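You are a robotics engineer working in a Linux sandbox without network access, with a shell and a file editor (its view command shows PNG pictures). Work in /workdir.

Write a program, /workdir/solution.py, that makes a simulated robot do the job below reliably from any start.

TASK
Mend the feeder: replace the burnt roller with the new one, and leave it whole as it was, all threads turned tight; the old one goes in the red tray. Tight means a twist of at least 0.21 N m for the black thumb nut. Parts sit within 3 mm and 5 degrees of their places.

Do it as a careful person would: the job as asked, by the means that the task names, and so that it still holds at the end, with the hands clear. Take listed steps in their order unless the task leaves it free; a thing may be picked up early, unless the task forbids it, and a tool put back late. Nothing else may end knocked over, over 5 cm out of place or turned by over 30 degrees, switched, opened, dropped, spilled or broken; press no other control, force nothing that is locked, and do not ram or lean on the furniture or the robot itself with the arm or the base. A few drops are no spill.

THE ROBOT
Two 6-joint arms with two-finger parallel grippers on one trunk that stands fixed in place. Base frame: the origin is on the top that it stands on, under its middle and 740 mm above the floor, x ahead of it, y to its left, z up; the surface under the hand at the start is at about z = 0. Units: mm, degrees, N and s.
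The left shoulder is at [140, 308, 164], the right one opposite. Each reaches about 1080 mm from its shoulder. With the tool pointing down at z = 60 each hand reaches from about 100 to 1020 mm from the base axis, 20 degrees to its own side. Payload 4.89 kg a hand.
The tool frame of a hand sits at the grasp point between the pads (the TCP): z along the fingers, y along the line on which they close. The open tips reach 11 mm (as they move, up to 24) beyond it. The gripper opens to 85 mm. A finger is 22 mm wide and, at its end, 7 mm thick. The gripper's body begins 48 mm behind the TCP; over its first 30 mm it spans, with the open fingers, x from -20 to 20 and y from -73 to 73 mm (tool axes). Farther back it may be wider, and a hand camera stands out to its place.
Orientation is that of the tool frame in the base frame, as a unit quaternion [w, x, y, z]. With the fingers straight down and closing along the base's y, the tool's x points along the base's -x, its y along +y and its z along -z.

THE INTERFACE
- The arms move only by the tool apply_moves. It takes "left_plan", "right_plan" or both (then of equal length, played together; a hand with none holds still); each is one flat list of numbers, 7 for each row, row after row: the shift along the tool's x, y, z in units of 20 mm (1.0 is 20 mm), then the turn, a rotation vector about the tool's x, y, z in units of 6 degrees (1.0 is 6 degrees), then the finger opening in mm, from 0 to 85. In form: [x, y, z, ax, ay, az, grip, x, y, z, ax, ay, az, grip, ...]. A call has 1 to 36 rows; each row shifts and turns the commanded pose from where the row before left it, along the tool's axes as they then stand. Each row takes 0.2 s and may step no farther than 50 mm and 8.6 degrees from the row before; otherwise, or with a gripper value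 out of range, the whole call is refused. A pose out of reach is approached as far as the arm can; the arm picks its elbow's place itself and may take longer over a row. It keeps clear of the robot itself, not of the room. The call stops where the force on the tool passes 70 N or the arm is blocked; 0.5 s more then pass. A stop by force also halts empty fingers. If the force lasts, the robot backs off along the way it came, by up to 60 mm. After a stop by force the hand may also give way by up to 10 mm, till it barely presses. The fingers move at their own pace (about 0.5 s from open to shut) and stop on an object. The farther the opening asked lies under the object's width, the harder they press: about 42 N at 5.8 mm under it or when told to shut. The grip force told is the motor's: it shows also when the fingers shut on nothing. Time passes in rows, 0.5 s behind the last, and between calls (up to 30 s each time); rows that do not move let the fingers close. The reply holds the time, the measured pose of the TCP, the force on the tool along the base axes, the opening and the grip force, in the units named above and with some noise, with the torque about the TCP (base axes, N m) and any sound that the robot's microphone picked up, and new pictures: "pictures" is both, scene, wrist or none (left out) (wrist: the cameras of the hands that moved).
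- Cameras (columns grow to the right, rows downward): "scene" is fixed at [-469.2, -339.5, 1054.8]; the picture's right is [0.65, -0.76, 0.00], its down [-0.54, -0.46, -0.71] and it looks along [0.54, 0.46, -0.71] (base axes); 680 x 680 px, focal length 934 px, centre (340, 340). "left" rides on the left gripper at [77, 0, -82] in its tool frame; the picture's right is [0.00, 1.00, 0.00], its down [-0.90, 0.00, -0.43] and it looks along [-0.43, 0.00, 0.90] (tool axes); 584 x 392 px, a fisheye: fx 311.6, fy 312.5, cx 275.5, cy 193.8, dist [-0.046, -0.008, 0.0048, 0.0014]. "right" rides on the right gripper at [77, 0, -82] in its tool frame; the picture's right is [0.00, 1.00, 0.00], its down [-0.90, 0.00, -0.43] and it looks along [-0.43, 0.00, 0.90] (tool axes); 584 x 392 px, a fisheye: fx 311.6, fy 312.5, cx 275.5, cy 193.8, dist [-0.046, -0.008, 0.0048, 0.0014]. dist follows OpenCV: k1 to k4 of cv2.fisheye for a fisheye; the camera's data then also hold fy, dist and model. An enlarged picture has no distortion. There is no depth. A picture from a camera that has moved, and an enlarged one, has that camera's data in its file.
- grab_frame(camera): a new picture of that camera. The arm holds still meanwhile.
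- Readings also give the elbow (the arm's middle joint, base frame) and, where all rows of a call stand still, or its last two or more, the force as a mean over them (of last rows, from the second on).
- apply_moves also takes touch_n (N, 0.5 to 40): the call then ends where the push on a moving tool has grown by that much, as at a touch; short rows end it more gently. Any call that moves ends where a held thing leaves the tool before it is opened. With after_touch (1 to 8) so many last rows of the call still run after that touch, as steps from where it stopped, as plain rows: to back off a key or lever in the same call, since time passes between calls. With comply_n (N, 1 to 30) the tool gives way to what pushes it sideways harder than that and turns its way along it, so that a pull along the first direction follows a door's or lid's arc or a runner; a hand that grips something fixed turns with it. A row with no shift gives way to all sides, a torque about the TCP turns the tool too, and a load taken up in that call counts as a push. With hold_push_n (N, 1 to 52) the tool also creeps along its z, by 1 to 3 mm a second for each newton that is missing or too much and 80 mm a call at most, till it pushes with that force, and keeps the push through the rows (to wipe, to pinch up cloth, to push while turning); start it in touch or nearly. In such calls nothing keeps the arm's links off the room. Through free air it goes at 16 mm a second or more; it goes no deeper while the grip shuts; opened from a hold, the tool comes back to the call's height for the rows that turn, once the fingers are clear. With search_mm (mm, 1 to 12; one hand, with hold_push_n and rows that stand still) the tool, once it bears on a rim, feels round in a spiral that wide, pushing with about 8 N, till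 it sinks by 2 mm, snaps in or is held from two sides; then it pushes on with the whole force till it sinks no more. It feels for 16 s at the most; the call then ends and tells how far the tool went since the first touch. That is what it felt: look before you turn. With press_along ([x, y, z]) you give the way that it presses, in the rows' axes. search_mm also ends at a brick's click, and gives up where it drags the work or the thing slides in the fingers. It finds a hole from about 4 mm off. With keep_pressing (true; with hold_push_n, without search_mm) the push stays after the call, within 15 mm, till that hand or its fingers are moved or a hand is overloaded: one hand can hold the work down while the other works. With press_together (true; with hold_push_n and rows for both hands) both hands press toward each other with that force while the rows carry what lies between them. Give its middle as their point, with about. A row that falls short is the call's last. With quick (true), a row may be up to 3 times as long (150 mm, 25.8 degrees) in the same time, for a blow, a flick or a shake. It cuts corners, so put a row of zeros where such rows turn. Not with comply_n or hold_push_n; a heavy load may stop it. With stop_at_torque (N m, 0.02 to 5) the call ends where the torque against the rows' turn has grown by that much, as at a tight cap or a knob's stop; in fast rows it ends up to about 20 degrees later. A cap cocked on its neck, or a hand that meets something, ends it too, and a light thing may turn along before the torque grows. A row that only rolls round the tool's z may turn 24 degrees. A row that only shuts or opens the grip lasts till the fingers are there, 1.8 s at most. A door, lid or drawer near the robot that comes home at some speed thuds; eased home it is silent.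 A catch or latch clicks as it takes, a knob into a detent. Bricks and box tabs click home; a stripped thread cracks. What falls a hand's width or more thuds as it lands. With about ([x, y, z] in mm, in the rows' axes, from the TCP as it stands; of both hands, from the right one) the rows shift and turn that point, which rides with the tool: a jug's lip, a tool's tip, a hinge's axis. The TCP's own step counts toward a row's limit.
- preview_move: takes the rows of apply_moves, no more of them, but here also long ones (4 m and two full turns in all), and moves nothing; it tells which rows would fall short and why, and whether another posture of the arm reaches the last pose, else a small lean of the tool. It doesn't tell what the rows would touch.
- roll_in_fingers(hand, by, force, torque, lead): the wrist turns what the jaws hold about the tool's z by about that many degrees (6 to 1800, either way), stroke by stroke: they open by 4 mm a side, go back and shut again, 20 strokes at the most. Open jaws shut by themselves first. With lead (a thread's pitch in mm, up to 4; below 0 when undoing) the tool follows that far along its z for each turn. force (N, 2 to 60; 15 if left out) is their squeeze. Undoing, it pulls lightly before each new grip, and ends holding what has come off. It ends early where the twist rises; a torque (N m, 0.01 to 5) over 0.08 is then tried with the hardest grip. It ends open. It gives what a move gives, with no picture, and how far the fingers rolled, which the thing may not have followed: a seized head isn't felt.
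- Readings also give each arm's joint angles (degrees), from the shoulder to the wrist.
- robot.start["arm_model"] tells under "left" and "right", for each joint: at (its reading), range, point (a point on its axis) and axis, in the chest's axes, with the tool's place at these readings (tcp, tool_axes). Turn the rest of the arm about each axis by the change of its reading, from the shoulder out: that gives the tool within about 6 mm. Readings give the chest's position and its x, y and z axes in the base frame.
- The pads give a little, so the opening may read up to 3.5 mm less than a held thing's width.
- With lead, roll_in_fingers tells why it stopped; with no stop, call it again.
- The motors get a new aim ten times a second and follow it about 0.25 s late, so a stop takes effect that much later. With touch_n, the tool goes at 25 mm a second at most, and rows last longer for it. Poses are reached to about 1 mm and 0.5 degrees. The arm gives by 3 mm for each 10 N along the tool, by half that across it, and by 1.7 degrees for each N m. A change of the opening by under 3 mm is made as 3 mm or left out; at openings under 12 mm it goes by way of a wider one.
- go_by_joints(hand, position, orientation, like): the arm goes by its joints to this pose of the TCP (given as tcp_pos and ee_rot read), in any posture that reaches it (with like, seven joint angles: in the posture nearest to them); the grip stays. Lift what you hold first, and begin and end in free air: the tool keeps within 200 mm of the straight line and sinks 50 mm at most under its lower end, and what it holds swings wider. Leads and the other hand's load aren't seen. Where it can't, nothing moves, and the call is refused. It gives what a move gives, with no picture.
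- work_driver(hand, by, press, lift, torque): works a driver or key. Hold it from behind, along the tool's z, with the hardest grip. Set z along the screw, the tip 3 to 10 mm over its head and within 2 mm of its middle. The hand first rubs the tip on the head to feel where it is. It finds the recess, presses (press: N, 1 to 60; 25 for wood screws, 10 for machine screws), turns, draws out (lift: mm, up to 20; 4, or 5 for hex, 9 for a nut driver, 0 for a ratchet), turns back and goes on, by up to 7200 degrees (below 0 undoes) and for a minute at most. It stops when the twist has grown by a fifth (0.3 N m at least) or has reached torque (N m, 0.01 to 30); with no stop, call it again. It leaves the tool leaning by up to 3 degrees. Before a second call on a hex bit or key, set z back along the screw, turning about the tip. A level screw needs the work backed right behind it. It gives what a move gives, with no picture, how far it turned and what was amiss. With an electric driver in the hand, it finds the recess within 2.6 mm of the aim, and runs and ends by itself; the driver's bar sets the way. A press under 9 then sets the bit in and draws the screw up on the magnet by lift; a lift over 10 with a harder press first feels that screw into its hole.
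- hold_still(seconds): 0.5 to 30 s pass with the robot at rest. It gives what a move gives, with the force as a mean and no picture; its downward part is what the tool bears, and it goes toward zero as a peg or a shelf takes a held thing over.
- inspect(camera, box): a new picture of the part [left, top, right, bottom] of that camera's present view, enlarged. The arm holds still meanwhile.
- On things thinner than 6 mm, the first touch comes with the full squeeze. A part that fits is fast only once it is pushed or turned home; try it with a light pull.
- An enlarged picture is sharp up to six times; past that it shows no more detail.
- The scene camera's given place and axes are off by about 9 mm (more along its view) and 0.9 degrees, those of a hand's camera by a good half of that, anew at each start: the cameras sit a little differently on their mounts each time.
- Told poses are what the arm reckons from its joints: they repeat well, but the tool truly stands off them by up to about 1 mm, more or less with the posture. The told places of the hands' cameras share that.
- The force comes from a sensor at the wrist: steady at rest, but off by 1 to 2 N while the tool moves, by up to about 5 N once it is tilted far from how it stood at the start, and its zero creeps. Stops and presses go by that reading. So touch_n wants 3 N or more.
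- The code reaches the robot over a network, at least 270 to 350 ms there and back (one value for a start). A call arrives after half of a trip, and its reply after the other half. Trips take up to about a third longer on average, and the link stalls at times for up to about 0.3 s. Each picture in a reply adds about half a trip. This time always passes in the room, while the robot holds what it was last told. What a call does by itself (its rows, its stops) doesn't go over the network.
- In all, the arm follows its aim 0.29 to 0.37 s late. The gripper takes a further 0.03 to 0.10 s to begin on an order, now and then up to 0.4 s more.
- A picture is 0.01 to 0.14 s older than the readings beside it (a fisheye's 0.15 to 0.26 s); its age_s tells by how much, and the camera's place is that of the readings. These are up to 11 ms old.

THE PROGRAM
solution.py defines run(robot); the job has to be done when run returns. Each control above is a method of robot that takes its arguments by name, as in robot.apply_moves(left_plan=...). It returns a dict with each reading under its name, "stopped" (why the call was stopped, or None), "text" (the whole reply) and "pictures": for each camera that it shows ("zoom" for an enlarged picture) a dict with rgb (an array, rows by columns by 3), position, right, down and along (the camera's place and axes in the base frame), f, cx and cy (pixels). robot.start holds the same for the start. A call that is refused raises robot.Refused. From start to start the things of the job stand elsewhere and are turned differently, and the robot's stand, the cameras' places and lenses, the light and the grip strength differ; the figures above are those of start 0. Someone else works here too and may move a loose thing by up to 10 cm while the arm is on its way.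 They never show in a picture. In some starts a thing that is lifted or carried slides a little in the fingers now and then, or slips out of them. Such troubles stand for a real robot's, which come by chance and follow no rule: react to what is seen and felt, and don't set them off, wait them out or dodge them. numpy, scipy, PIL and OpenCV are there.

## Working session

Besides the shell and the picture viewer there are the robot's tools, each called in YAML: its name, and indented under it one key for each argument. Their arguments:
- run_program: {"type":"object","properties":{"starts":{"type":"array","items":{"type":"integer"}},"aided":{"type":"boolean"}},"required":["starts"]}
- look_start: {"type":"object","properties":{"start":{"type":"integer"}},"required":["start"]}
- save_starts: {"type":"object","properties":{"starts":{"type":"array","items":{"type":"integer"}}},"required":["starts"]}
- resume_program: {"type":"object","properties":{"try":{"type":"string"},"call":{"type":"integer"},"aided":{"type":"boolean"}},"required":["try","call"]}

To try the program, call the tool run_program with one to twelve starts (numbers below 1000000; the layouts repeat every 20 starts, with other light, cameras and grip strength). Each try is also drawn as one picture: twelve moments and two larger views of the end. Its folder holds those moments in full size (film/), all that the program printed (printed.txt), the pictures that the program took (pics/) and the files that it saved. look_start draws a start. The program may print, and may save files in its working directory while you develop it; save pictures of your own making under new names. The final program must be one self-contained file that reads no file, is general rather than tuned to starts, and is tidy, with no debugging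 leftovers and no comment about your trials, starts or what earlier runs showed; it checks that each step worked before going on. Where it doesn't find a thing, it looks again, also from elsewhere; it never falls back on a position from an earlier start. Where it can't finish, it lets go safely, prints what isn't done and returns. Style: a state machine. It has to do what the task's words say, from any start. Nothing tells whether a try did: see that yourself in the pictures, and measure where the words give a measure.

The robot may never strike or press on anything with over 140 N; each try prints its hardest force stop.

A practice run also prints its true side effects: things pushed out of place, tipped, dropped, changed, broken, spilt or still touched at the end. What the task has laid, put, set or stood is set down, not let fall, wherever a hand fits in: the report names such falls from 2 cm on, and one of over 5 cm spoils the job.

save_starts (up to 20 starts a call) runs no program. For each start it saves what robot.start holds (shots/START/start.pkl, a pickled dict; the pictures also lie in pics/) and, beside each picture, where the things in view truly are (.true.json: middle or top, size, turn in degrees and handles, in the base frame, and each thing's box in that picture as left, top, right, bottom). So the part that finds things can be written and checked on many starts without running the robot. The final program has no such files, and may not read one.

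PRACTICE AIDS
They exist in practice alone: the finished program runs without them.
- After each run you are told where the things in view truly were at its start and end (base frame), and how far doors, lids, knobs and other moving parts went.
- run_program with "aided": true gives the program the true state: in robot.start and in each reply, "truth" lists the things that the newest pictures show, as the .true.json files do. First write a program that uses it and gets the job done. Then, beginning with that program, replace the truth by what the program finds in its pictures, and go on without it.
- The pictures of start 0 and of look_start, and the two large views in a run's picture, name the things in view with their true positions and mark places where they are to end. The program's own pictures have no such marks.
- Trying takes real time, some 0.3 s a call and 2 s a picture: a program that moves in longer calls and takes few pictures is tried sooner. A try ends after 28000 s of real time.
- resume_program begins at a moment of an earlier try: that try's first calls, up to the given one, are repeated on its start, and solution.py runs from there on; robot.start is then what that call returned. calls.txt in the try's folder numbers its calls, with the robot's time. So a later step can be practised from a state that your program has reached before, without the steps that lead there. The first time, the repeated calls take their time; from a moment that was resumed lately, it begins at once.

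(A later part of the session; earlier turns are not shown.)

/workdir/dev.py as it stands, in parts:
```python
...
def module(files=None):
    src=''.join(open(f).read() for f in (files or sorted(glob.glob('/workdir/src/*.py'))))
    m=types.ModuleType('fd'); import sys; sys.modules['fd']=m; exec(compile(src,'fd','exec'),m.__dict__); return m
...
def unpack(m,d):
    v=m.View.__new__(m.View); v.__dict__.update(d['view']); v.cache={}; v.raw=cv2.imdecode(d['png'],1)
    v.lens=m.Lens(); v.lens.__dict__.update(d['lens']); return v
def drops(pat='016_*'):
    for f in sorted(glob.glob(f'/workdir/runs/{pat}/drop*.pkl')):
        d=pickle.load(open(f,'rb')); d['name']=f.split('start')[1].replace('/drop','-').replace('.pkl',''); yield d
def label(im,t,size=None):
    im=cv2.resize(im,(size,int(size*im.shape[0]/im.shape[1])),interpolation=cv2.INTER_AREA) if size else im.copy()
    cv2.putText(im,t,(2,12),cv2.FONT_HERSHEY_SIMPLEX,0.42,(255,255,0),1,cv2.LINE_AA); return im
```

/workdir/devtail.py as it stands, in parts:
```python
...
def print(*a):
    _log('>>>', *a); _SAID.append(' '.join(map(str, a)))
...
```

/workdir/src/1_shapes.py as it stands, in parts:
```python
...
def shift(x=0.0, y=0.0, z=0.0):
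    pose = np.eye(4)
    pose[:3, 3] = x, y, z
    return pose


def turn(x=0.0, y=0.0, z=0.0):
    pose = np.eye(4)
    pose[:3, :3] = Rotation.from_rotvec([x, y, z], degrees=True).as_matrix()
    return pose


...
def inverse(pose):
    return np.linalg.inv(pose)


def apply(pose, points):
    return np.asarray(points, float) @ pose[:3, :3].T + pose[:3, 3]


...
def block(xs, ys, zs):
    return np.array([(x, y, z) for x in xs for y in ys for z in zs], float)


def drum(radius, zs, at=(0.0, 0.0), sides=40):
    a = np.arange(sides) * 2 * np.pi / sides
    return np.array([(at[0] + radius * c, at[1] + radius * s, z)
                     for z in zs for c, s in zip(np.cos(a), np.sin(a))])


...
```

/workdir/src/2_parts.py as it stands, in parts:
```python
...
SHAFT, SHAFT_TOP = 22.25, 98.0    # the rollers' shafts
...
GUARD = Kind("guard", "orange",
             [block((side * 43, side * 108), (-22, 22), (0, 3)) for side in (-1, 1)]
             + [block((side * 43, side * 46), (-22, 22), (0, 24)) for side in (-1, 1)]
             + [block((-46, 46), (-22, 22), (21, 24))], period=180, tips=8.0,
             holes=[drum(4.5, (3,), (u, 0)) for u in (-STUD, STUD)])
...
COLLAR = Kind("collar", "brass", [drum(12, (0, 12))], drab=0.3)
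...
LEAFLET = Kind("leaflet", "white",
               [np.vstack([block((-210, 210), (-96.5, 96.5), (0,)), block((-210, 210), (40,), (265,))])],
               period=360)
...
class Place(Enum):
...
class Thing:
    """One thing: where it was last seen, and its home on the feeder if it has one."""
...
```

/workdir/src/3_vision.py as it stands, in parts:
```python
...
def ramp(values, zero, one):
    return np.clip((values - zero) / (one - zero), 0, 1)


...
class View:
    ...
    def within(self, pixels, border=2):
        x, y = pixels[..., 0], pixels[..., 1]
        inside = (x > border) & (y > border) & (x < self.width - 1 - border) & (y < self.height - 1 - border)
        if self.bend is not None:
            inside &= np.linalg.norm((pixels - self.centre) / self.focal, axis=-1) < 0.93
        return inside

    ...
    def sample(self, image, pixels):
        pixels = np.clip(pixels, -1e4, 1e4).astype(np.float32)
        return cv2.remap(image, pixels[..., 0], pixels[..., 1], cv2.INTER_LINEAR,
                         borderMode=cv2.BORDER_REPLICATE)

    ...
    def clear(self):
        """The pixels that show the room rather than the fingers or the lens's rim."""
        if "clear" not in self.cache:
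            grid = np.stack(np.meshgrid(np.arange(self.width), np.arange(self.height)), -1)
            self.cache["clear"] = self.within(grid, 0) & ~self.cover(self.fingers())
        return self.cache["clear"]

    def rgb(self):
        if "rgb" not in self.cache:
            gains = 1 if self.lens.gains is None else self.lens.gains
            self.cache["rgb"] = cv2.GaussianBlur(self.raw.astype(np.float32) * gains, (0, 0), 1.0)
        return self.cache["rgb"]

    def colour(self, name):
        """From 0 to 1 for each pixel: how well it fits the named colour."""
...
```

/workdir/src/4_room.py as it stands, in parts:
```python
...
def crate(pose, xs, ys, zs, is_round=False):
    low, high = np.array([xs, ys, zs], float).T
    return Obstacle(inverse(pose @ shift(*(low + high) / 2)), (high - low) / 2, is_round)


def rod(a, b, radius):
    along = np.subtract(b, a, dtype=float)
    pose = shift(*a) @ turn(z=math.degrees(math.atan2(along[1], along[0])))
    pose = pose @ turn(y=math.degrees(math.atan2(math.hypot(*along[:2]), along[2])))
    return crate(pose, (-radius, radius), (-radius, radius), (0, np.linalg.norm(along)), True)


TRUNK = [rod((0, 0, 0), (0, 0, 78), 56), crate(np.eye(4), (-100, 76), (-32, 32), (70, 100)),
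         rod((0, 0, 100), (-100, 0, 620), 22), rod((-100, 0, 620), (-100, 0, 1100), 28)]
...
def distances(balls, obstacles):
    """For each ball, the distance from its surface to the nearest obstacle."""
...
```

View /workdir/v/a.png

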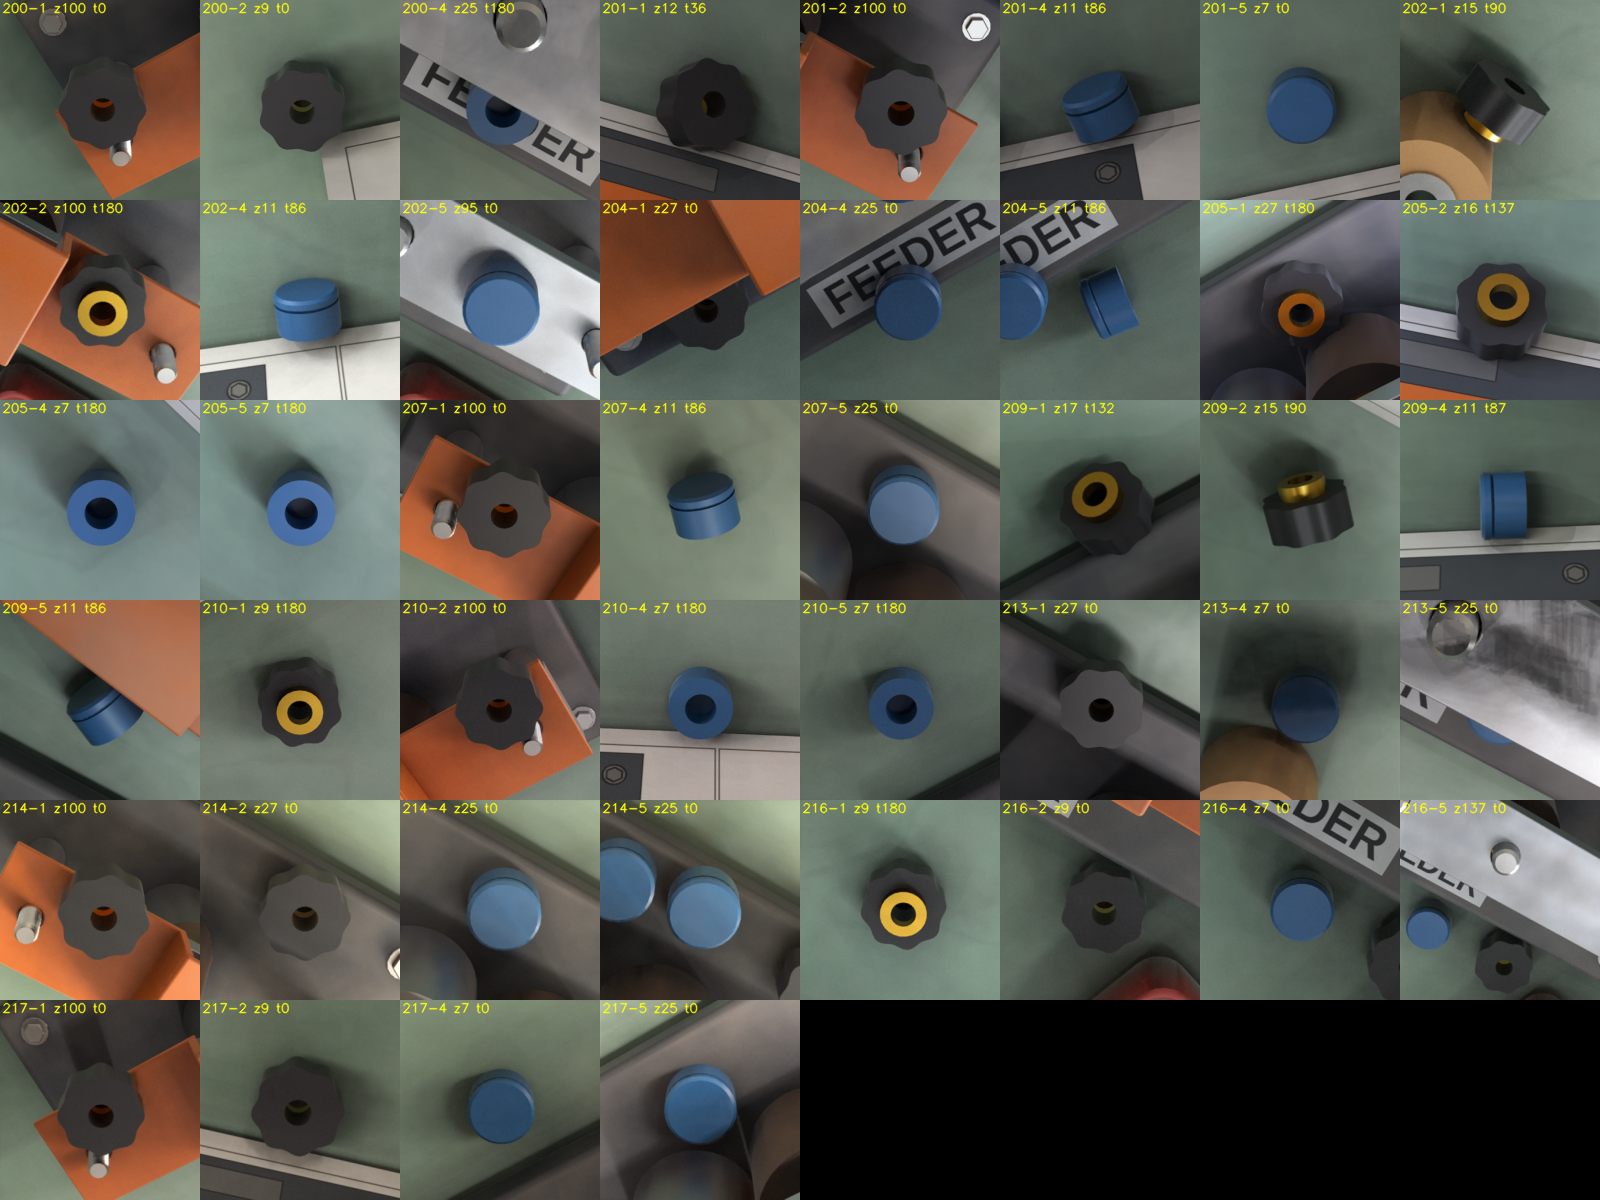

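```bash
cd /workdir && cat > t12.py <<'E'
import dev,sys,time,numpy as np,cv2,re,glob
m=dev.module(); from fd import *
KINDS={k.name:k for k in m.__dict__.values() if isinstance(k,m.Kind)}
def things(d):
    out=[]
    for n,pl,pose,home in d['things']:
        t=m.Thing(KINDS[n],m.Place[pl]); t.pose,t.home=pose,home; out.append(t)
    return out
def likely_places(kind, views, around, feeder, others):
    grid = block(*[np.arange(-300, 301, 5)] * 2, (0,)) + (*around[:2, 3], 0)
    local = np.abs(apply(inverse(feeder), grid))
    size = (kind.width + kind.height) / 4
    points = np.vstack([grid + (0, 0, size), *(grid[(local[:, 0] < 130) & (local[:, 1] < v)] + (0, 0, z + size)
                                               for z, v in ((18, 65), (66, 25), (90, 30), (112, 30)))])
    for other in others:
        points = points[np.linalg.norm(points - other, axis=1) > 1.2 * kind.width / 2]
    ring = drum(1, (0,), sides=16)[:, :2]
    scores = []
    for view in views:
        pixels = view.pixels(points)
        radius = (view.focal[0] / np.linalg.norm(points - view.pose[:3, 3], axis=1))[:, None, None] * ring
        inner, outer = pixels[:, None] + A * kind.width / 2 * radius, pixels[:, None] + B * kind.width / 2 * radius
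        member = view.colour(kind.colour) * view.clear()
        log = np.log(view.rgb() + 10)
        inside = view.sample(member, inner)
        contrast = ramp(np.linalg.norm(view.sample(log, inner) - view.sample(log, outer), axis=2), 0.05, C)
        scores.append((np.maximum(inside, E) * (contrast + np.maximum(0, inside - view.sample(member, outer)))).mean(1) * view.within(pixels) / 2)
    score = np.sort(scores, axis=0)[-2:].mean(0)
    while score.max() > 0.05:
        best = points[score.argmax()]
        yield best, score.max()
        score[np.linalg.norm(points - best, axis=1) < 25] = 0
A,B,C,E=0.62,1.35,0.3,0.0
def true_centre(d):
    t=d['truth']
    if d['kind']=='collar': 
        return None
    return np.array(t['centre']) if t else None
if __name__=='__main__':
  for d in dev.drops():
    K=KINDS[d['kind']]; c=true_centre(d)
    if K.long or c is None or c[2]<-10: continue
    T=things(d); views=[dev.unpack(m,w) for w in d['wide']]
    others=[apply(t.pose,(0,0,K.height/2)) for t in T if t.kind is K and t.pose is not None and t is not T[d['index']] and t.place is not m.Place.HAND]
    t0=time.time(); L=list(itertools.islice(likely_places(K,views,d['fell'],T[0].pose,others),12))
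    e=[np.linalg.norm(p-c) for p,s in L]; k=[i for i,x in enumerate(e) if x<16]
    print(d['name'],K.name[:6],f"z{c[2]:.0f} t{d['truth']['tilt']} nv{len(views)}",'rank',k[0] if k else None, f'e{e[k[0]]:.0f} s{L[k[0]][1]:.2f}' if k else '', 'top',[round(float(s),2) for p,s in L[:3]],f'{time.time()-t0:.1f}s')
E
python3 t12.py
```

```text
200-1 thumb  z100 t0 nv3 rank 0 e4 s0.66 top [0.66, 0.57, 0.55] 0.7s
200-2 thumb  z9 t0 nv3 rank 0 e3 s0.99 top [0.99, 0.88, 0.86] 0.5s
200-4 cap z25 t180 nv3 rank 10 e14 s0.13 top [1.0, 0.91, 0.78] 0.6s
201-1 thumb  z12 t36 nv3 rank 0 e4 s0.91 top [0.91, 0.69, 0.68] 0.7s
201-2 thumb  z100 t0 nv3 rank None  top [0.69, 0.65, 0.64] 0.6s
201-4 cap z11 t86 nv3 rank 0 e2 s0.98 top [0.98, 0.64, 0.56] 0.5s
201-5 cap z7 t0 nv3 rank 0 e3 s1.00 top [1.0, 0.27, 0.26] 0.8s
201-8 burnt  z42 t0 nv3 rank None  top [0.82, 0.69, 0.59] 0.6s
201-9 new ro z23 t85 nv3 rank None  top [0.67, 0.66, 0.65] 0.6s
202-1 thumb  z15 t90 nv3 rank None  top [0.66, 0.64, 0.61] 0.5s
202-2 thumb  z100 t180 nv3 rank None  top [0.68, 0.66, 0.63] 0.5s
202-4 cap z11 t86 nv3 rank 0 e5 s0.97 top [0.97, 0.95, 0.83] 0.6s
202-5 cap z95 t0 nv3 rank 11 e13 s0.07 top [0.98, 0.95, 0.67] 0.6s
204-1 thumb  z27 t0 nv3 rank 1 e10 s0.70 top [0.74, 0.7, 0.63] 0.6s
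204-2 thumb  z9 t180 nv3 rank 3 e5 s0.63 top [0.73, 0.71, 0.64] 0.6s
204-4 cap z25 t0 nv3 rank None  top [0.99, 0.99, 0.96] 0.7s
204-5 cap z11 t86 nv3 rank 1 e4 s0.68 top [0.96, 0.68, 0.24] 0.8s
204-8 burnt  z22 t90 nv3 rank 0 e3 s0.96 top [0.96, 0.87, 0.77] 0.6s
204-9 new ro z22 t90 nv3 rank 0 e4 s0.92 top [0.92, 0.67, 0.67] 0.6s
205-1 thumb  z27 t180 nv3 rank None  top [0.68, 0.66, 0.65] 0.5s
205-2 thumb  z16 t137 nv3 rank None  top [0.76, 0.74, 0.67] 0.5s
205-4 cap z7 t180 nv3 rank 1 e3 s1.00 top [1.0, 1.0, 0.93] 0.6s
205-5 cap z7 t180 nv3 rank 0 e2 s1.00 top [1.0, 0.25, 0.2] 0.5s
205-8 burnt  z22 t90 nv3 rank 0 e8 s0.92 top [0.92, 0.76, 0.73] 0.7s
205-9 new ro z24 t0 nv3 rank 0 e2 s0.79 top [0.79, 0.77, 0.7] 0.6s
207-1 thumb  z100 t0 nv3 rank None  top [0.72, 0.72, 0.71] 0.6s
207-2 thumb  z15 t90 nv3 rank None  top [0.89, 0.88, 0.88] 0.6s
207-4 cap z11 t86 nv3 rank 1 e2 s0.81 top [0.84, 0.81, 0.79] 0.6s
207-5 cap z25 t0 nv3 rank 0 e3 s0.76 top [0.76, 0.29, 0.25] 0.5s
207-8 burnt  z24 t0 nv3 rank 0 e10 s0.82 top [0.82, 0.73, 0.65] 0.6s
207-9 new ro z22 t90 nv3 rank 0 e2 s0.93 top [0.93, 0.87, 0.73] 0.7s
209-1 thumb  z17 t132 nv3 rank 1 e15 s0.74 top [0.74, 0.74, 0.63] 0.7s
209-2 thumb  z15 t90 nv3 rank 0 e4 s0.80 top [0.8, 0.68, 0.62] 0.5s
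209-4 cap z11 t87 nv3 rank 0 e3 s0.77 top [0.77, 0.73, 0.72] 0.6s
209-5 cap z11 t86 nv3 rank 0 e2 s0.81 top [0.81, 0.27, 0.17] 0.5s
209-8 burnt  z24 t0 nv3 rank 3 e4 s0.53 top [0.75, 0.67, 0.59] 0.5s
209-9 new ro z24 t180 nv3 rank 2 e5 s0.67 top [0.75, 0.68, 0.67] 0.6s
210-1 thumb  z9 t180 nv3 rank 2 e4 s0.54 top [0.61, 0.61, 0.54] 0.6s
210-2 thumb  z100 t0 nv3 rank 0 e4 s0.84 top [0.84, 0.68, 0.66] 0.5s
210-4 cap z7 t180 nv3 rank 0 e2 s0.98 top [0.98, 0.96, 0.8] 0.6s
210-5 cap z7 t180 nv3 rank 0 e5 s1.00 top [1.0, 0.17, 0.17] 0.5s
210-8 burnt  z42 t0 nv3 rank 7 e9 s0.50 top [0.82, 0.78, 0.67] 0.5s
213-1 thumb  z27 t0 nv3 rank 10 e9 s0.53 top [0.71, 0.66, 0.65] 0.6s
213-4 cap z7 t0 nv3 rank 3 e7 s0.33 top [0.83, 0.76, 0.57] 0.5s
213-5 cap z25 t0 nv3 rank None  top [0.59, 0.21, 0.08] 0.6s
213-8 burnt  z22 t90 nv3 rank 0 e4 s0.97 top [0.97, 0.66, 0.63] 0.5s
213-9 new ro z42 t0 nv3 rank 10 e7 s0.62 top [0.8, 0.79, 0.7] 0.6s
214-1 thumb  z100 t0 nv3 rank None  top [0.77, 0.75, 0.73] 0.5s
214-2 thumb  z27 t0 nv3 rank 5 e4 s0.65 top [0.81, 0.8, 0.73] 0.6s
214-4 cap z25 t0 nv3 rank 1 e2 s0.97 top [0.99, 0.97, 0.92] 0.5s
214-5 cap z25 t0 nv3 rank 0 e3 s0.97 top [0.97, 0.95, 0.25] 0.6s
214-8 burnt  z24 t180 nv3 rank None  top [0.87, 0.82, 0.75] 0.6s
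214-9 new ro z24 t0 nv3 rank 3 e5 s0.75 top [0.79, 0.78, 0.75] 0.5s
216-1 thumb  z9 t180 nv3 rank None  top [0.66, 0.64, 0.63] 0.5s
216-2 thumb  z9 t0 nv3 rank 0 e5 s0.77 top [0.77, 0.63, 0.58] 0.6s
216-4 cap z7 t0 nv3 rank 2 e3 s0.96 top [1.0, 0.96, 0.96] 0.6s
216-5 cap z137 t0 nv3 rank None  top [1.0, 0.29, 0.06] 0.4s
216-8 burnt  z42 t0 nv3 rank None  top [0.76, 0.75, 0.68] 0.5s
216-9 new ro z31 t31 nv3 rank 0 e9 s0.73 top [0.73, 0.69, 0.64] 0.5s
217-1 thumb  z100 t0 nv3 rank 0 e5 s0.75 top [0.75, 0.68, 0.66] 0.6s
217-2 thumb  z9 t0 nv3 rank 0 e4 s1.00 top [1.0, 0.93, 0.91] 0.6s
217-4 cap z7 t0 nv3 rank 0 e2 s0.99 top [0.99, 0.78, 0.75] 0.6s
217-5 cap z25 t0 nv3 rank 0 e3 s0.89 top [0.89, 0.54, 0.22] 0.6s
217-8 burnt  z22 t90 nv3 rank 0 e2 s0.95 top [0.95, 0.64, 0.61] 0.5s
217-9 new ro z31 t132 nv3 rank None  top [0.88, 0.82, 0.7] 0.5s
```

```bash
cd /workdir && cat > t13.py <<'E'
import t12,dev,sys,cv2,numpy as np
from t12 import *
R=[]
for d in dev.drops():
    if d['name'] in sys.argv[1:]:
        K=KINDS[d['kind']]
        for w in d['wide'][:2]:
            v=dev.unpack(m,w); im=v.raw.copy(); p=v.pixels(np.array(d['truth']['centre'])); cv2.circle(im,tuple(int(x) for x in p),28,(255,255,0),1)
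            R.append(dev.label(im,d['name'],400)); c=np.repeat(np.uint8(255*v.colour(K.colour)*v.clear())[...,None],3,2); R.append(dev.label(c,'',400))
dev.grid(R,4)
E
python3 t13.py 201-2 216-1 201-8 214-8 201-9
```

```text
(no output)
```

View /workdir/v/a.png

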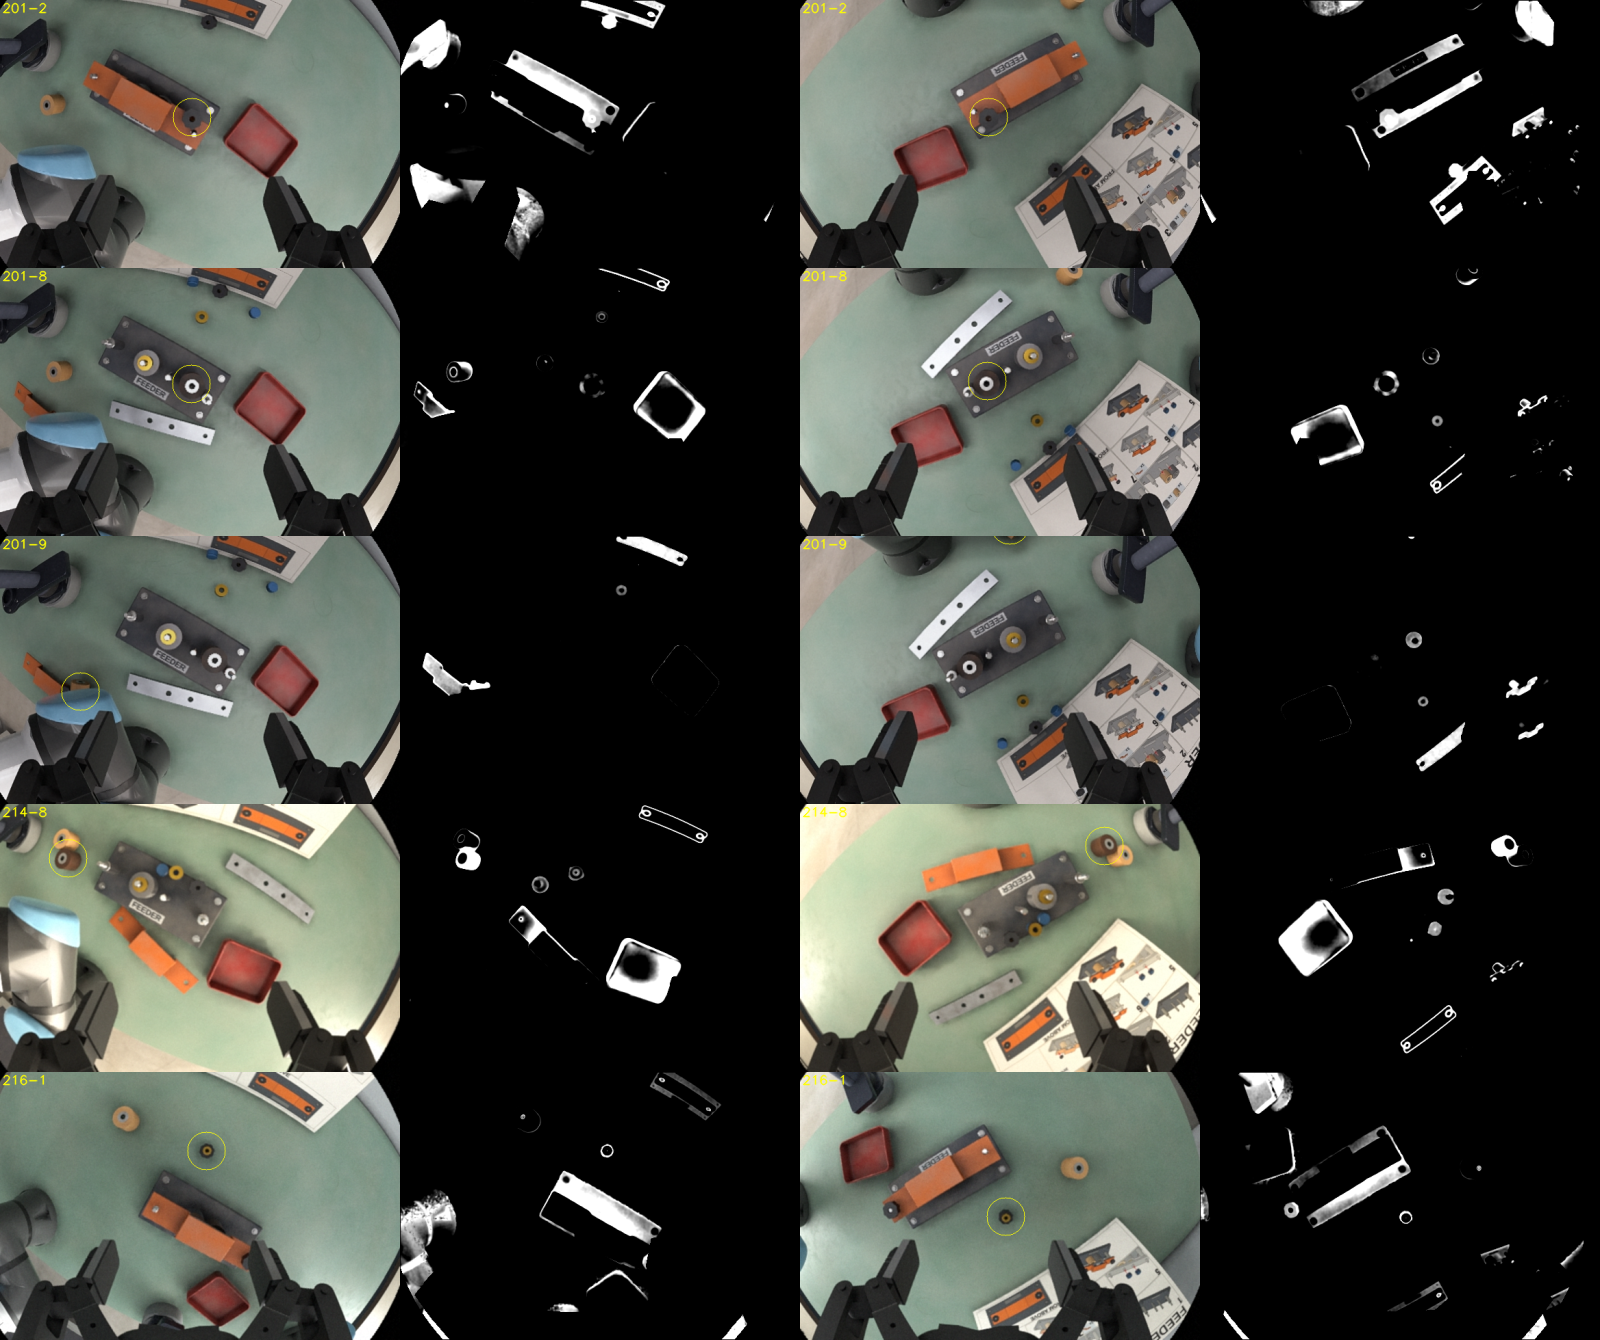

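```bash
cd /workdir && cat > t12.py <<'E'
import dev,sys,time,numpy as np,cv2,re,glob,collections
m=dev.module(); from fd import *
KINDS={k.name:k for k in m.__dict__.values() if isinstance(k,m.Kind)}
COLLARS={'201':(324,-121,6),'204':(245,-150,29),'205':(304,-102,6),'207':(362,-195,16),'209':(276,-214,24),'210':(161,-6,6),'213':(195,34,6),'214':(340,-247,38),'216':(237,45,24),'217':(130,-283,6)}
def cases():
    prev=collections.defaultdict(dict)
    for d in dev.drops():
        K=KINDS[d['kind']]; run=d['name'][:3]
        if K is COLLAR: d['truth']=dict(centre=COLLARS[run],tilt=-1,yaw=0); d['close']=[]
        T=[]
        for i,(n,pl,pose,home) in enumerate(d['things']):
            t=m.Thing(KINDS[n],m.Place[pl]); t.pose,t.home=prev[run].get(i,pose),home; T.append(t)
        t=d['truth']; c=np.array(t['centre'],float)
        prev[run][d['index']]=shift(*c)@turn(z=t['yaw'])@shift(z=-K.height/2)
        T[d['index']].place=Place.LOST; T[d['index']].pose=d['fell']
        if c[2]>-10 and d['name']!='216-5': yield d,K,c,T
def likely_places(kind, views, fell, feeder, obstacles):
    radius, height = kind.width / 2, (kind.width + kind.height) / 4
    grid = block(*[np.arange(-320, 321, 4)] * 2, (0,)) + (*fell[:2, 3], 0)
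    local = np.abs(apply(inverse(feeder), grid))
    points = np.vstack([grid + (0, 0, height), *(grid[(local[:, 0] < u) & (local[:, 1] < v)] + (0, 0, z + kind.height / 2)
                                               for u, v, z in ((125, 55, 18), (108, 24, 90), (46, 24, 112)))])
    points = points[distances(np.pad(points, ((0, 0), (0, 1))), obstacles) > 0.35 * min(kind.width, kind.height)]
    ring = drum(radius, (0,), sides=16)[:, :2]
    scores = []
    for view in views:
        pixels = view.pixels(points)
        spokes = (view.focal[0] / np.linalg.norm(points - view.pose[:3, 3], axis=1))[:, None, None] * ring
        inner, outer = pixels[:, None] + A * spokes, pixels[:, None] + B * spokes
        member, green = view.colour(kind.colour), view.colour('green')
        log = np.log(view.rgb() + 10)
        inside = view.sample(np.float32(np.maximum(member, E * kind.drab * (1 - green)) * view.clear()), inner)
        contrast = ramp(np.linalg.norm(view.sample(log, inner) - view.sample(log, outer), axis=2), 0.04, C)
        sides = inside * contrast * (1 - F * view.sample(member, outer))
        scores.append(np.minimum(sides[:, :8], sides[:, 8:]).mean(1) * view.within(pixels))
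    score = np.sort(scores, axis=0)[-2:].mean(0) / (1 + np.hypot(*(points[:, :2] - fell[:2, 3]).T) / np.where(points[:,2]>height, G, Hh))
    while score.max() > 0.02:
        best = points[score.argmax()]
        yield best, score.max()
        score[np.linalg.norm(points - best, axis=1) < 2 * radius] = 0
A,B,C,E,F,G,Hh=0.7,1.35,0.25,1.3,0.4,80,500
def obstacles(T):
    f=T[0].pose
    o=[crate(f,(-125,125),(-55,55),(0,18)),rod(*apply(f,[(-SHAFT,0,18),(-SHAFT,0,78)]),21.5)]+list(TRUNK)+[rod((60,s*420,0),(60,s*420,110),76) for s in (-1,1)]
    for t in T[1:]:
        if t.pose is not None and t.place is not Place.LOST:
            o+=[crate(t.pose,*zip(s.min(0),s.max(0)),is_round=t.kind.period<180) for s in (t.kind.solids if t.kind is GUARD else [np.vstack(t.kind.solids)])] if t.kind not in (LEAFLET,) else [crate(t.pose@shift(y=-70)@turn(x=-27),(-210,210),(0,200),(-10,310))]
    return o
def evaluate(data,show=False):
    R=[]
    for d,K,c,T,views in data:
        L=list(itertools.islice(likely_places(K,views,d['fell'],T[0].pose,obstacles(T)),12))
        e=[np.linalg.norm(p-c) for p,s in L]; k=[i for i,x in enumerate(e) if x<K.width*0.55]; R.append(k[0] if k else 99)
        if show and R[-1]>0: print(d['name'],K.name[:6],f"z{c[2]:.0f} t{d['truth']['tilt']}",'rank',R[-1], f'e{e[k[0]]:.0f} s{L[k[0]][1]:.2f}' if k else '', 'top',[round(float(s),2) for p,s in L[:3]], np.round(apply(inverse(T[0].pose),c)), np.round(apply(inverse(T[0].pose),L[0][0])))
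    R=np.array(R); return len(R),[(R<=k).sum() for k in (0,1,2,4,7)]
if __name__=='__main__':
    data=[(d,K,c,T,[dev.unpack(m,w) for w in d['wide']]) for d,K,c,T in cases() if not K.long]
    print(evaluate(data,True))
E
time python3 t12.py
```

```text
202-1 thumb  z15 t90 rank 10 e4 s0.20 top [0.31, 0.27, 0.25] [-82. 147.  15.] [-80.  39.  27.]
202-5 cap z95 t0 rank 99  top [0.6, 0.3, 0.25] [59. -2. 95.] [66.  1. 25.]
205-1 thumb  z27 t180 rank 7 e14 s0.20 top [0.33, 0.3, 0.25] [16. 33. 27.] [-90.  42.  27.]
205-2 thumb  z16 t137 rank 99  top [0.42, 0.26, 0.26] [ 96. 161.  16.] [104. 179.  12.]
207-2 thumb  z15 t90 rank 99  top [0.31, 0.27, 0.26] [-674.  -84.   15.] [ 69. 194.  12.]
207-7 collar z16 t-1 rank 99  top [0.7, 0.37, 0.31] [-6. 98. 16.] [-23.  -0.  96.]
207-8 burnt  z24 t0 rank 99  top [0.45, 0.44, 0.4] [242. 117.  24.] [200. -86.  23.]
209-4 cap z11 t87 rank 2 e2 s0.43 top [0.53, 0.46, 0.43] [ 72. 190.  11.] [27.  3. 25.]
209-9 new ro z24 t180 rank 1 e8 s0.47 top [0.54, 0.47, 0.02] [289.  41.  24.] [112. 108.  23.]
210-8 burnt  z42 t0 rank 1 e4 s0.66 top [0.7, 0.66, 0.39] [53. -2. 42.] [ 56.   0. 114.]
214-7 collar z38 t-1 rank 99  top [0.41, 0.26, 0.25] [13. 46. 38.] [-21.   4.  96.]
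214-8 burnt  z24 t180 rank 1 e15 s0.45 top [0.46, 0.45, 0.43] [-207.  -26.   24.] [-20. -83.  23.]
216-8 burnt  z42 t0 rank 5 e7 s0.28 top [0.39, 0.32, 0.31] [22. -0. 42.] [ -0. -21. 136.]
217-7 collar z6 t-1 rank 99  top [0.58, 0.49, 0.34] [  32. -140.    6.] [ 6.  0. 96.]
217-9 new ro z31 t132 rank 1 e22 s0.35 top [0.44, 0.35, 0.27] [37. 71. 31.] [  -8. -120.   23.]
(74, [np.int64(59), np.int64(63), np.int64(64), np.int64(64), np.int64(66)])
real	1m8.320s
user	0m56.079s
sys	0m7.365s
```

```bash
cd /workdir && python3 build.py final && wc -l solution.py src/*.py && cat build.py && cat src/1_shapes.py src/2_parts.py
```

```text
1565 lines
  1564 solution.py
   129 src/1_shapes.py
    78 src/2_parts.py
   350 src/3_vision.py
   149 src/4_room.py
   213 src/5_hand.py
   645 src/6_job.py
  3128 total
import glob,sys
src=''.join(open(f).read() for f in sorted(glob.glob('/workdir/src/*.py')))
if 'final' not in sys.argv: src+=open('/workdir/devtail.py').read()
for a in sys.argv[1:]:
    if a.startswith('exp_'): src+=open('/workdir/'+a).read()
compile(src,'solution.py','exec'); open('/workdir/solution.py','w').write(src); print(len(src.split('\n')),'lines')
"""Mends the feeder: strips it, swaps the burnt roller for the new one and builds it up again.

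The hand nearer to the feeder does the work while the other keeps out of the way. Things are
found by laying their known outlines on the hand camera's pictures, every route is checked
against a model of the room, and every contact is felt for. Job is the state machine.
"""
import copy
import itertools
import math
from collections import namedtuple
from enum import Enum, auto

import cv2
import numpy as np
from scipy.spatial.transform import Rotation

# ------------------------------------------------------------------ geometry
# A pose is a 4 x 4 matrix. Lengths are mm, angles degrees.


def shift(x=0.0, y=0.0, z=0.0):
    pose = np.eye(4)
    pose[:3, 3] = x, y, z
    return pose


def turn(x=0.0, y=0.0, z=0.0):
    pose = np.eye(4)
    pose[:3, :3] = Rotation.from_rotvec([x, y, z], degrees=True).as_matrix()
    return pose


DOWN = turn(x=180)    # a tool that points straight down, with its camera toward +x


def inverse(pose):
    return np.linalg.inv(pose)


def apply(pose, points):
    return np.asarray(points, float) @ pose[:3, :3].T + pose[:3, 3]


def spin_of(pose):
    return Rotation.from_matrix(pose[:3, :3]).as_rotvec(degrees=True)


def step_between(a, b):
    """The shift and the turn, in a's axes, that lead from a to b."""
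    change = inverse(a) @ b
    return np.append(change[:3, 3], spin_of(change))


def nudged(pose, step):
    """The pose shifted by step[:3] and turned by step[3:], in its own axes."""
    return pose @ shift(*step[:3]) @ turn(*step[3:])


def differences(a, b):
    """The distance and the angle between two poses."""
    return np.linalg.norm(step_between(a, b).reshape(2, 3), axis=1)


def apart(a, b):
    """The distance between two poses, seen from above."""
    return float(np.hypot(*(a[:2, 3] - b[:2, 3])))


def raised(pose, by):
    return shift(z=by) @ pose


def at_height(pose, z):
    return raised(pose, z - pose[2, 3])


def heading(pose):
    return math.degrees(math.atan2(pose[1, 0], pose[0, 0]))


def lean_of(pose):
    """The angle between a pose's z axis and straight up."""
    return math.degrees(math.acos(np.clip(pose[2, 2], -1, 1)))


def wrap(angle, period=360.0):
    return (angle + period / 2) % period - period / 2


def line(start, goal, stride=30.0):
    """Evenly spaced poses from just after start up to goal."""
    step, (length, angle) = step_between(start, goal), differences(start, goal)
    count = max(1, math.ceil(length / stride - 1e-6), math.ceil(angle / 8))
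    return [nudged(start, step * k / count) for k in range(1, count + 1)]


def helix(start, angle, lead=0.0, stride=22.5):
    """Poses that roll round start's z axis and advance along it by lead for each full turn."""
    count = max(1, math.ceil(abs(angle) / stride - 1e-6))
    return [start @ turn(z=part) @ shift(z=lead * part / 360) for part in angle * np.arange(1, count + 1) / count]


def block(xs, ys, zs):
    return np.array([(x, y, z) for x in xs for y in ys for z in zs], float)


def drum(radius, zs, at=(0.0, 0.0), sides=40):
    a = np.arange(sides) * 2 * np.pi / sides
    return np.array([(at[0] + radius * c, at[1] + radius * s, z)
                     for z in zs for c, s in zip(np.cos(a), np.sin(a))])


def tip_reach(gap):
    """How far the finger tips stand beyond the grasp point at this opening."""
    return float(np.interp(gap, [0, 22, 29, 34, 43, 60, 72, 85],
                           [24.3, 24.1, 23.7, 23.3, 22.1, 19.1, 15.7, 10.8]))


def finger_solids(gap):
    """What the gripper hides from its own camera, in the tool's frame."""
    tip, solids = tip_reach(gap), [block((-20, 20), (-40, 40), (-75, -48))]
    for side in (-1, 1):
        def across(*outward):
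            return [side * (gap / 2 + distance) for distance in outward]
        solids.append(block((-11.5, 11.5), across(0, 8), (tip - 38, tip + 0.3)))
        solids.append(block((-8, 8), across(6, 15), (tip - 38, tip - 4)))
        solids.append(np.vstack([block((-18, 18), across(3, 32), (tip - 50, tip - 38)),
                                 block((-20, 20), (side * 12, side * 75), (-55,))]))
    return solids


# ---------------------------------------------------------------- the things

class Kind:
    """The look of a thing, as convex solids in a frame that sits in the middle of its foot.

    period is the turn after which it looks the same (0 if it is round), tips the height over
    its foot at which the finger tips hold it, and holes the rims that show in its top. A drab
    thing is told from its background by contrast as much as by colour.
    """

    def __init__(self, name, colour, solids, period=0, tips=2.0, holes=(), drab=0.0):
        self.name, self.colour, self.solids, self.period = name, colour, solids, period
        self.tips, self.holes, self.drab = tips, holes, drab
        self.length, self.width, self.height = np.ptp(np.vstack(solids), axis=0)
        self.long = period == 180
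        self.opening = self.width + 16

    def at(self, pose):
        return [apply(pose, solid) for solid in self.solids]


STUD, STUD_TOP = 92.0, 106.0      # the feeder's studs: how far from its middle, and how high
SHAFT, SHAFT_TOP = 22.25, 98.0    # the rollers' shafts
PLATE_TOP, TRAY_FLOOR = 18.0, 4.0
PITCH = 1.25
TIGHT = 0.30                      # N m; well over what is asked, well under what the thread bears

NUT = Kind("thumb nut", "black",
           [drum(13.6, (4, 18), sides=24)]
           + [drum(4.5, (4, 18), (10.5 * math.cos(a), 10.5 * math.sin(a)), 24)
              for a in (np.arange(8) + 0.5) * np.pi / 4]
           + [drum(6.5, (0, 4), sides=12)], period=45, tips=3.3, holes=[drum(4.2, (18,))], drab=0.3)
GUARD = Kind("guard", "orange",
             [block((side * 43, side * 108), (-22, 22), (0, 3)) for side in (-1, 1)]
             + [block((side * 43, side * 46), (-22, 22), (0, 24)) for side in (-1, 1)]
             + [block((-46, 46), (-22, 22), (21, 24))], period=180, tips=8.0,
             holes=[drum(4.5, (3,), (u, 0)) for u in (-STUD, STUD)])
CAP = Kind("cap", "blue", [np.vstack([drum(11, (0, 10)), drum(10.5, (14,))])], drab=0.3)
BAR = Kind("bridge bar", "grey", [block((-108, 108), (-17, 17), (0, 10))], period=180, tips=2.5, drab=0.4,
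           holes=[drum(r, (10,), (side * u, 0)) for r, u in ((4.5, STUD), (5.5, SHAFT)) for side in (-1, 1)])
COLLAR = Kind("collar", "brass", [drum(12, (0, 12))], drab=0.3)
OLD_ROLLER, NEW_ROLLER = (
    Kind(name, colour, [drum(21.5, (0.5, 47.5)), drum(5, (0, 48), sides=8)], tips=26.0,
         holes=[drum(11, (48,))], drab=drab)
    for name, colour, drab in (("burnt roller", "brown", 0.5), ("new roller", "tan", 0.0)))
TRAY = Kind("red tray", "red",
            [np.vstack([drum(radius, (z,), (x, y), 16) for radius, z in ((10, 0), (13.5, 33))
                        for x in (-52, 52) for y in (-38, 38)])], period=180)
FEEDER = Kind("feeder", "grey", [block((-125, 125), (-55, 55), (0, PLATE_TOP)),
                                 block((-108, 108), (-23, 23), (PLATE_TOP, 112))], period=180)
LEAFLET = Kind("leaflet", "white",
               [np.vstack([block((-210, 210), (-96.5, 96.5), (0,)), block((-210, 210), (40,), (265,))])],
               period=360)
WALL = Kind("wall", "white", [block((-2000, 2000), (0, 200), (-700, 2000))], period=360)


class Place(Enum):
    FEEDER = "on the feeder"
    TABLE = "on the table"
    TRAY = "in the red tray"
    HAND = "in the hand"
    LOST = "somewhere else"
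    ROOM = "part of the room"


class Thing:
    """One thing: where it was last seen, and its home on the feeder if it has one."""

    def __init__(self, kind, place=Place.TABLE):
        self.kind, self.place = kind, place
        self.pose = self.home = None
        self.fast = False
        self.tilts = None    # the tilts of the tool that it has to be taken with, if not just any

    def solids(self):
        return self.kind.at(self.pose)
```

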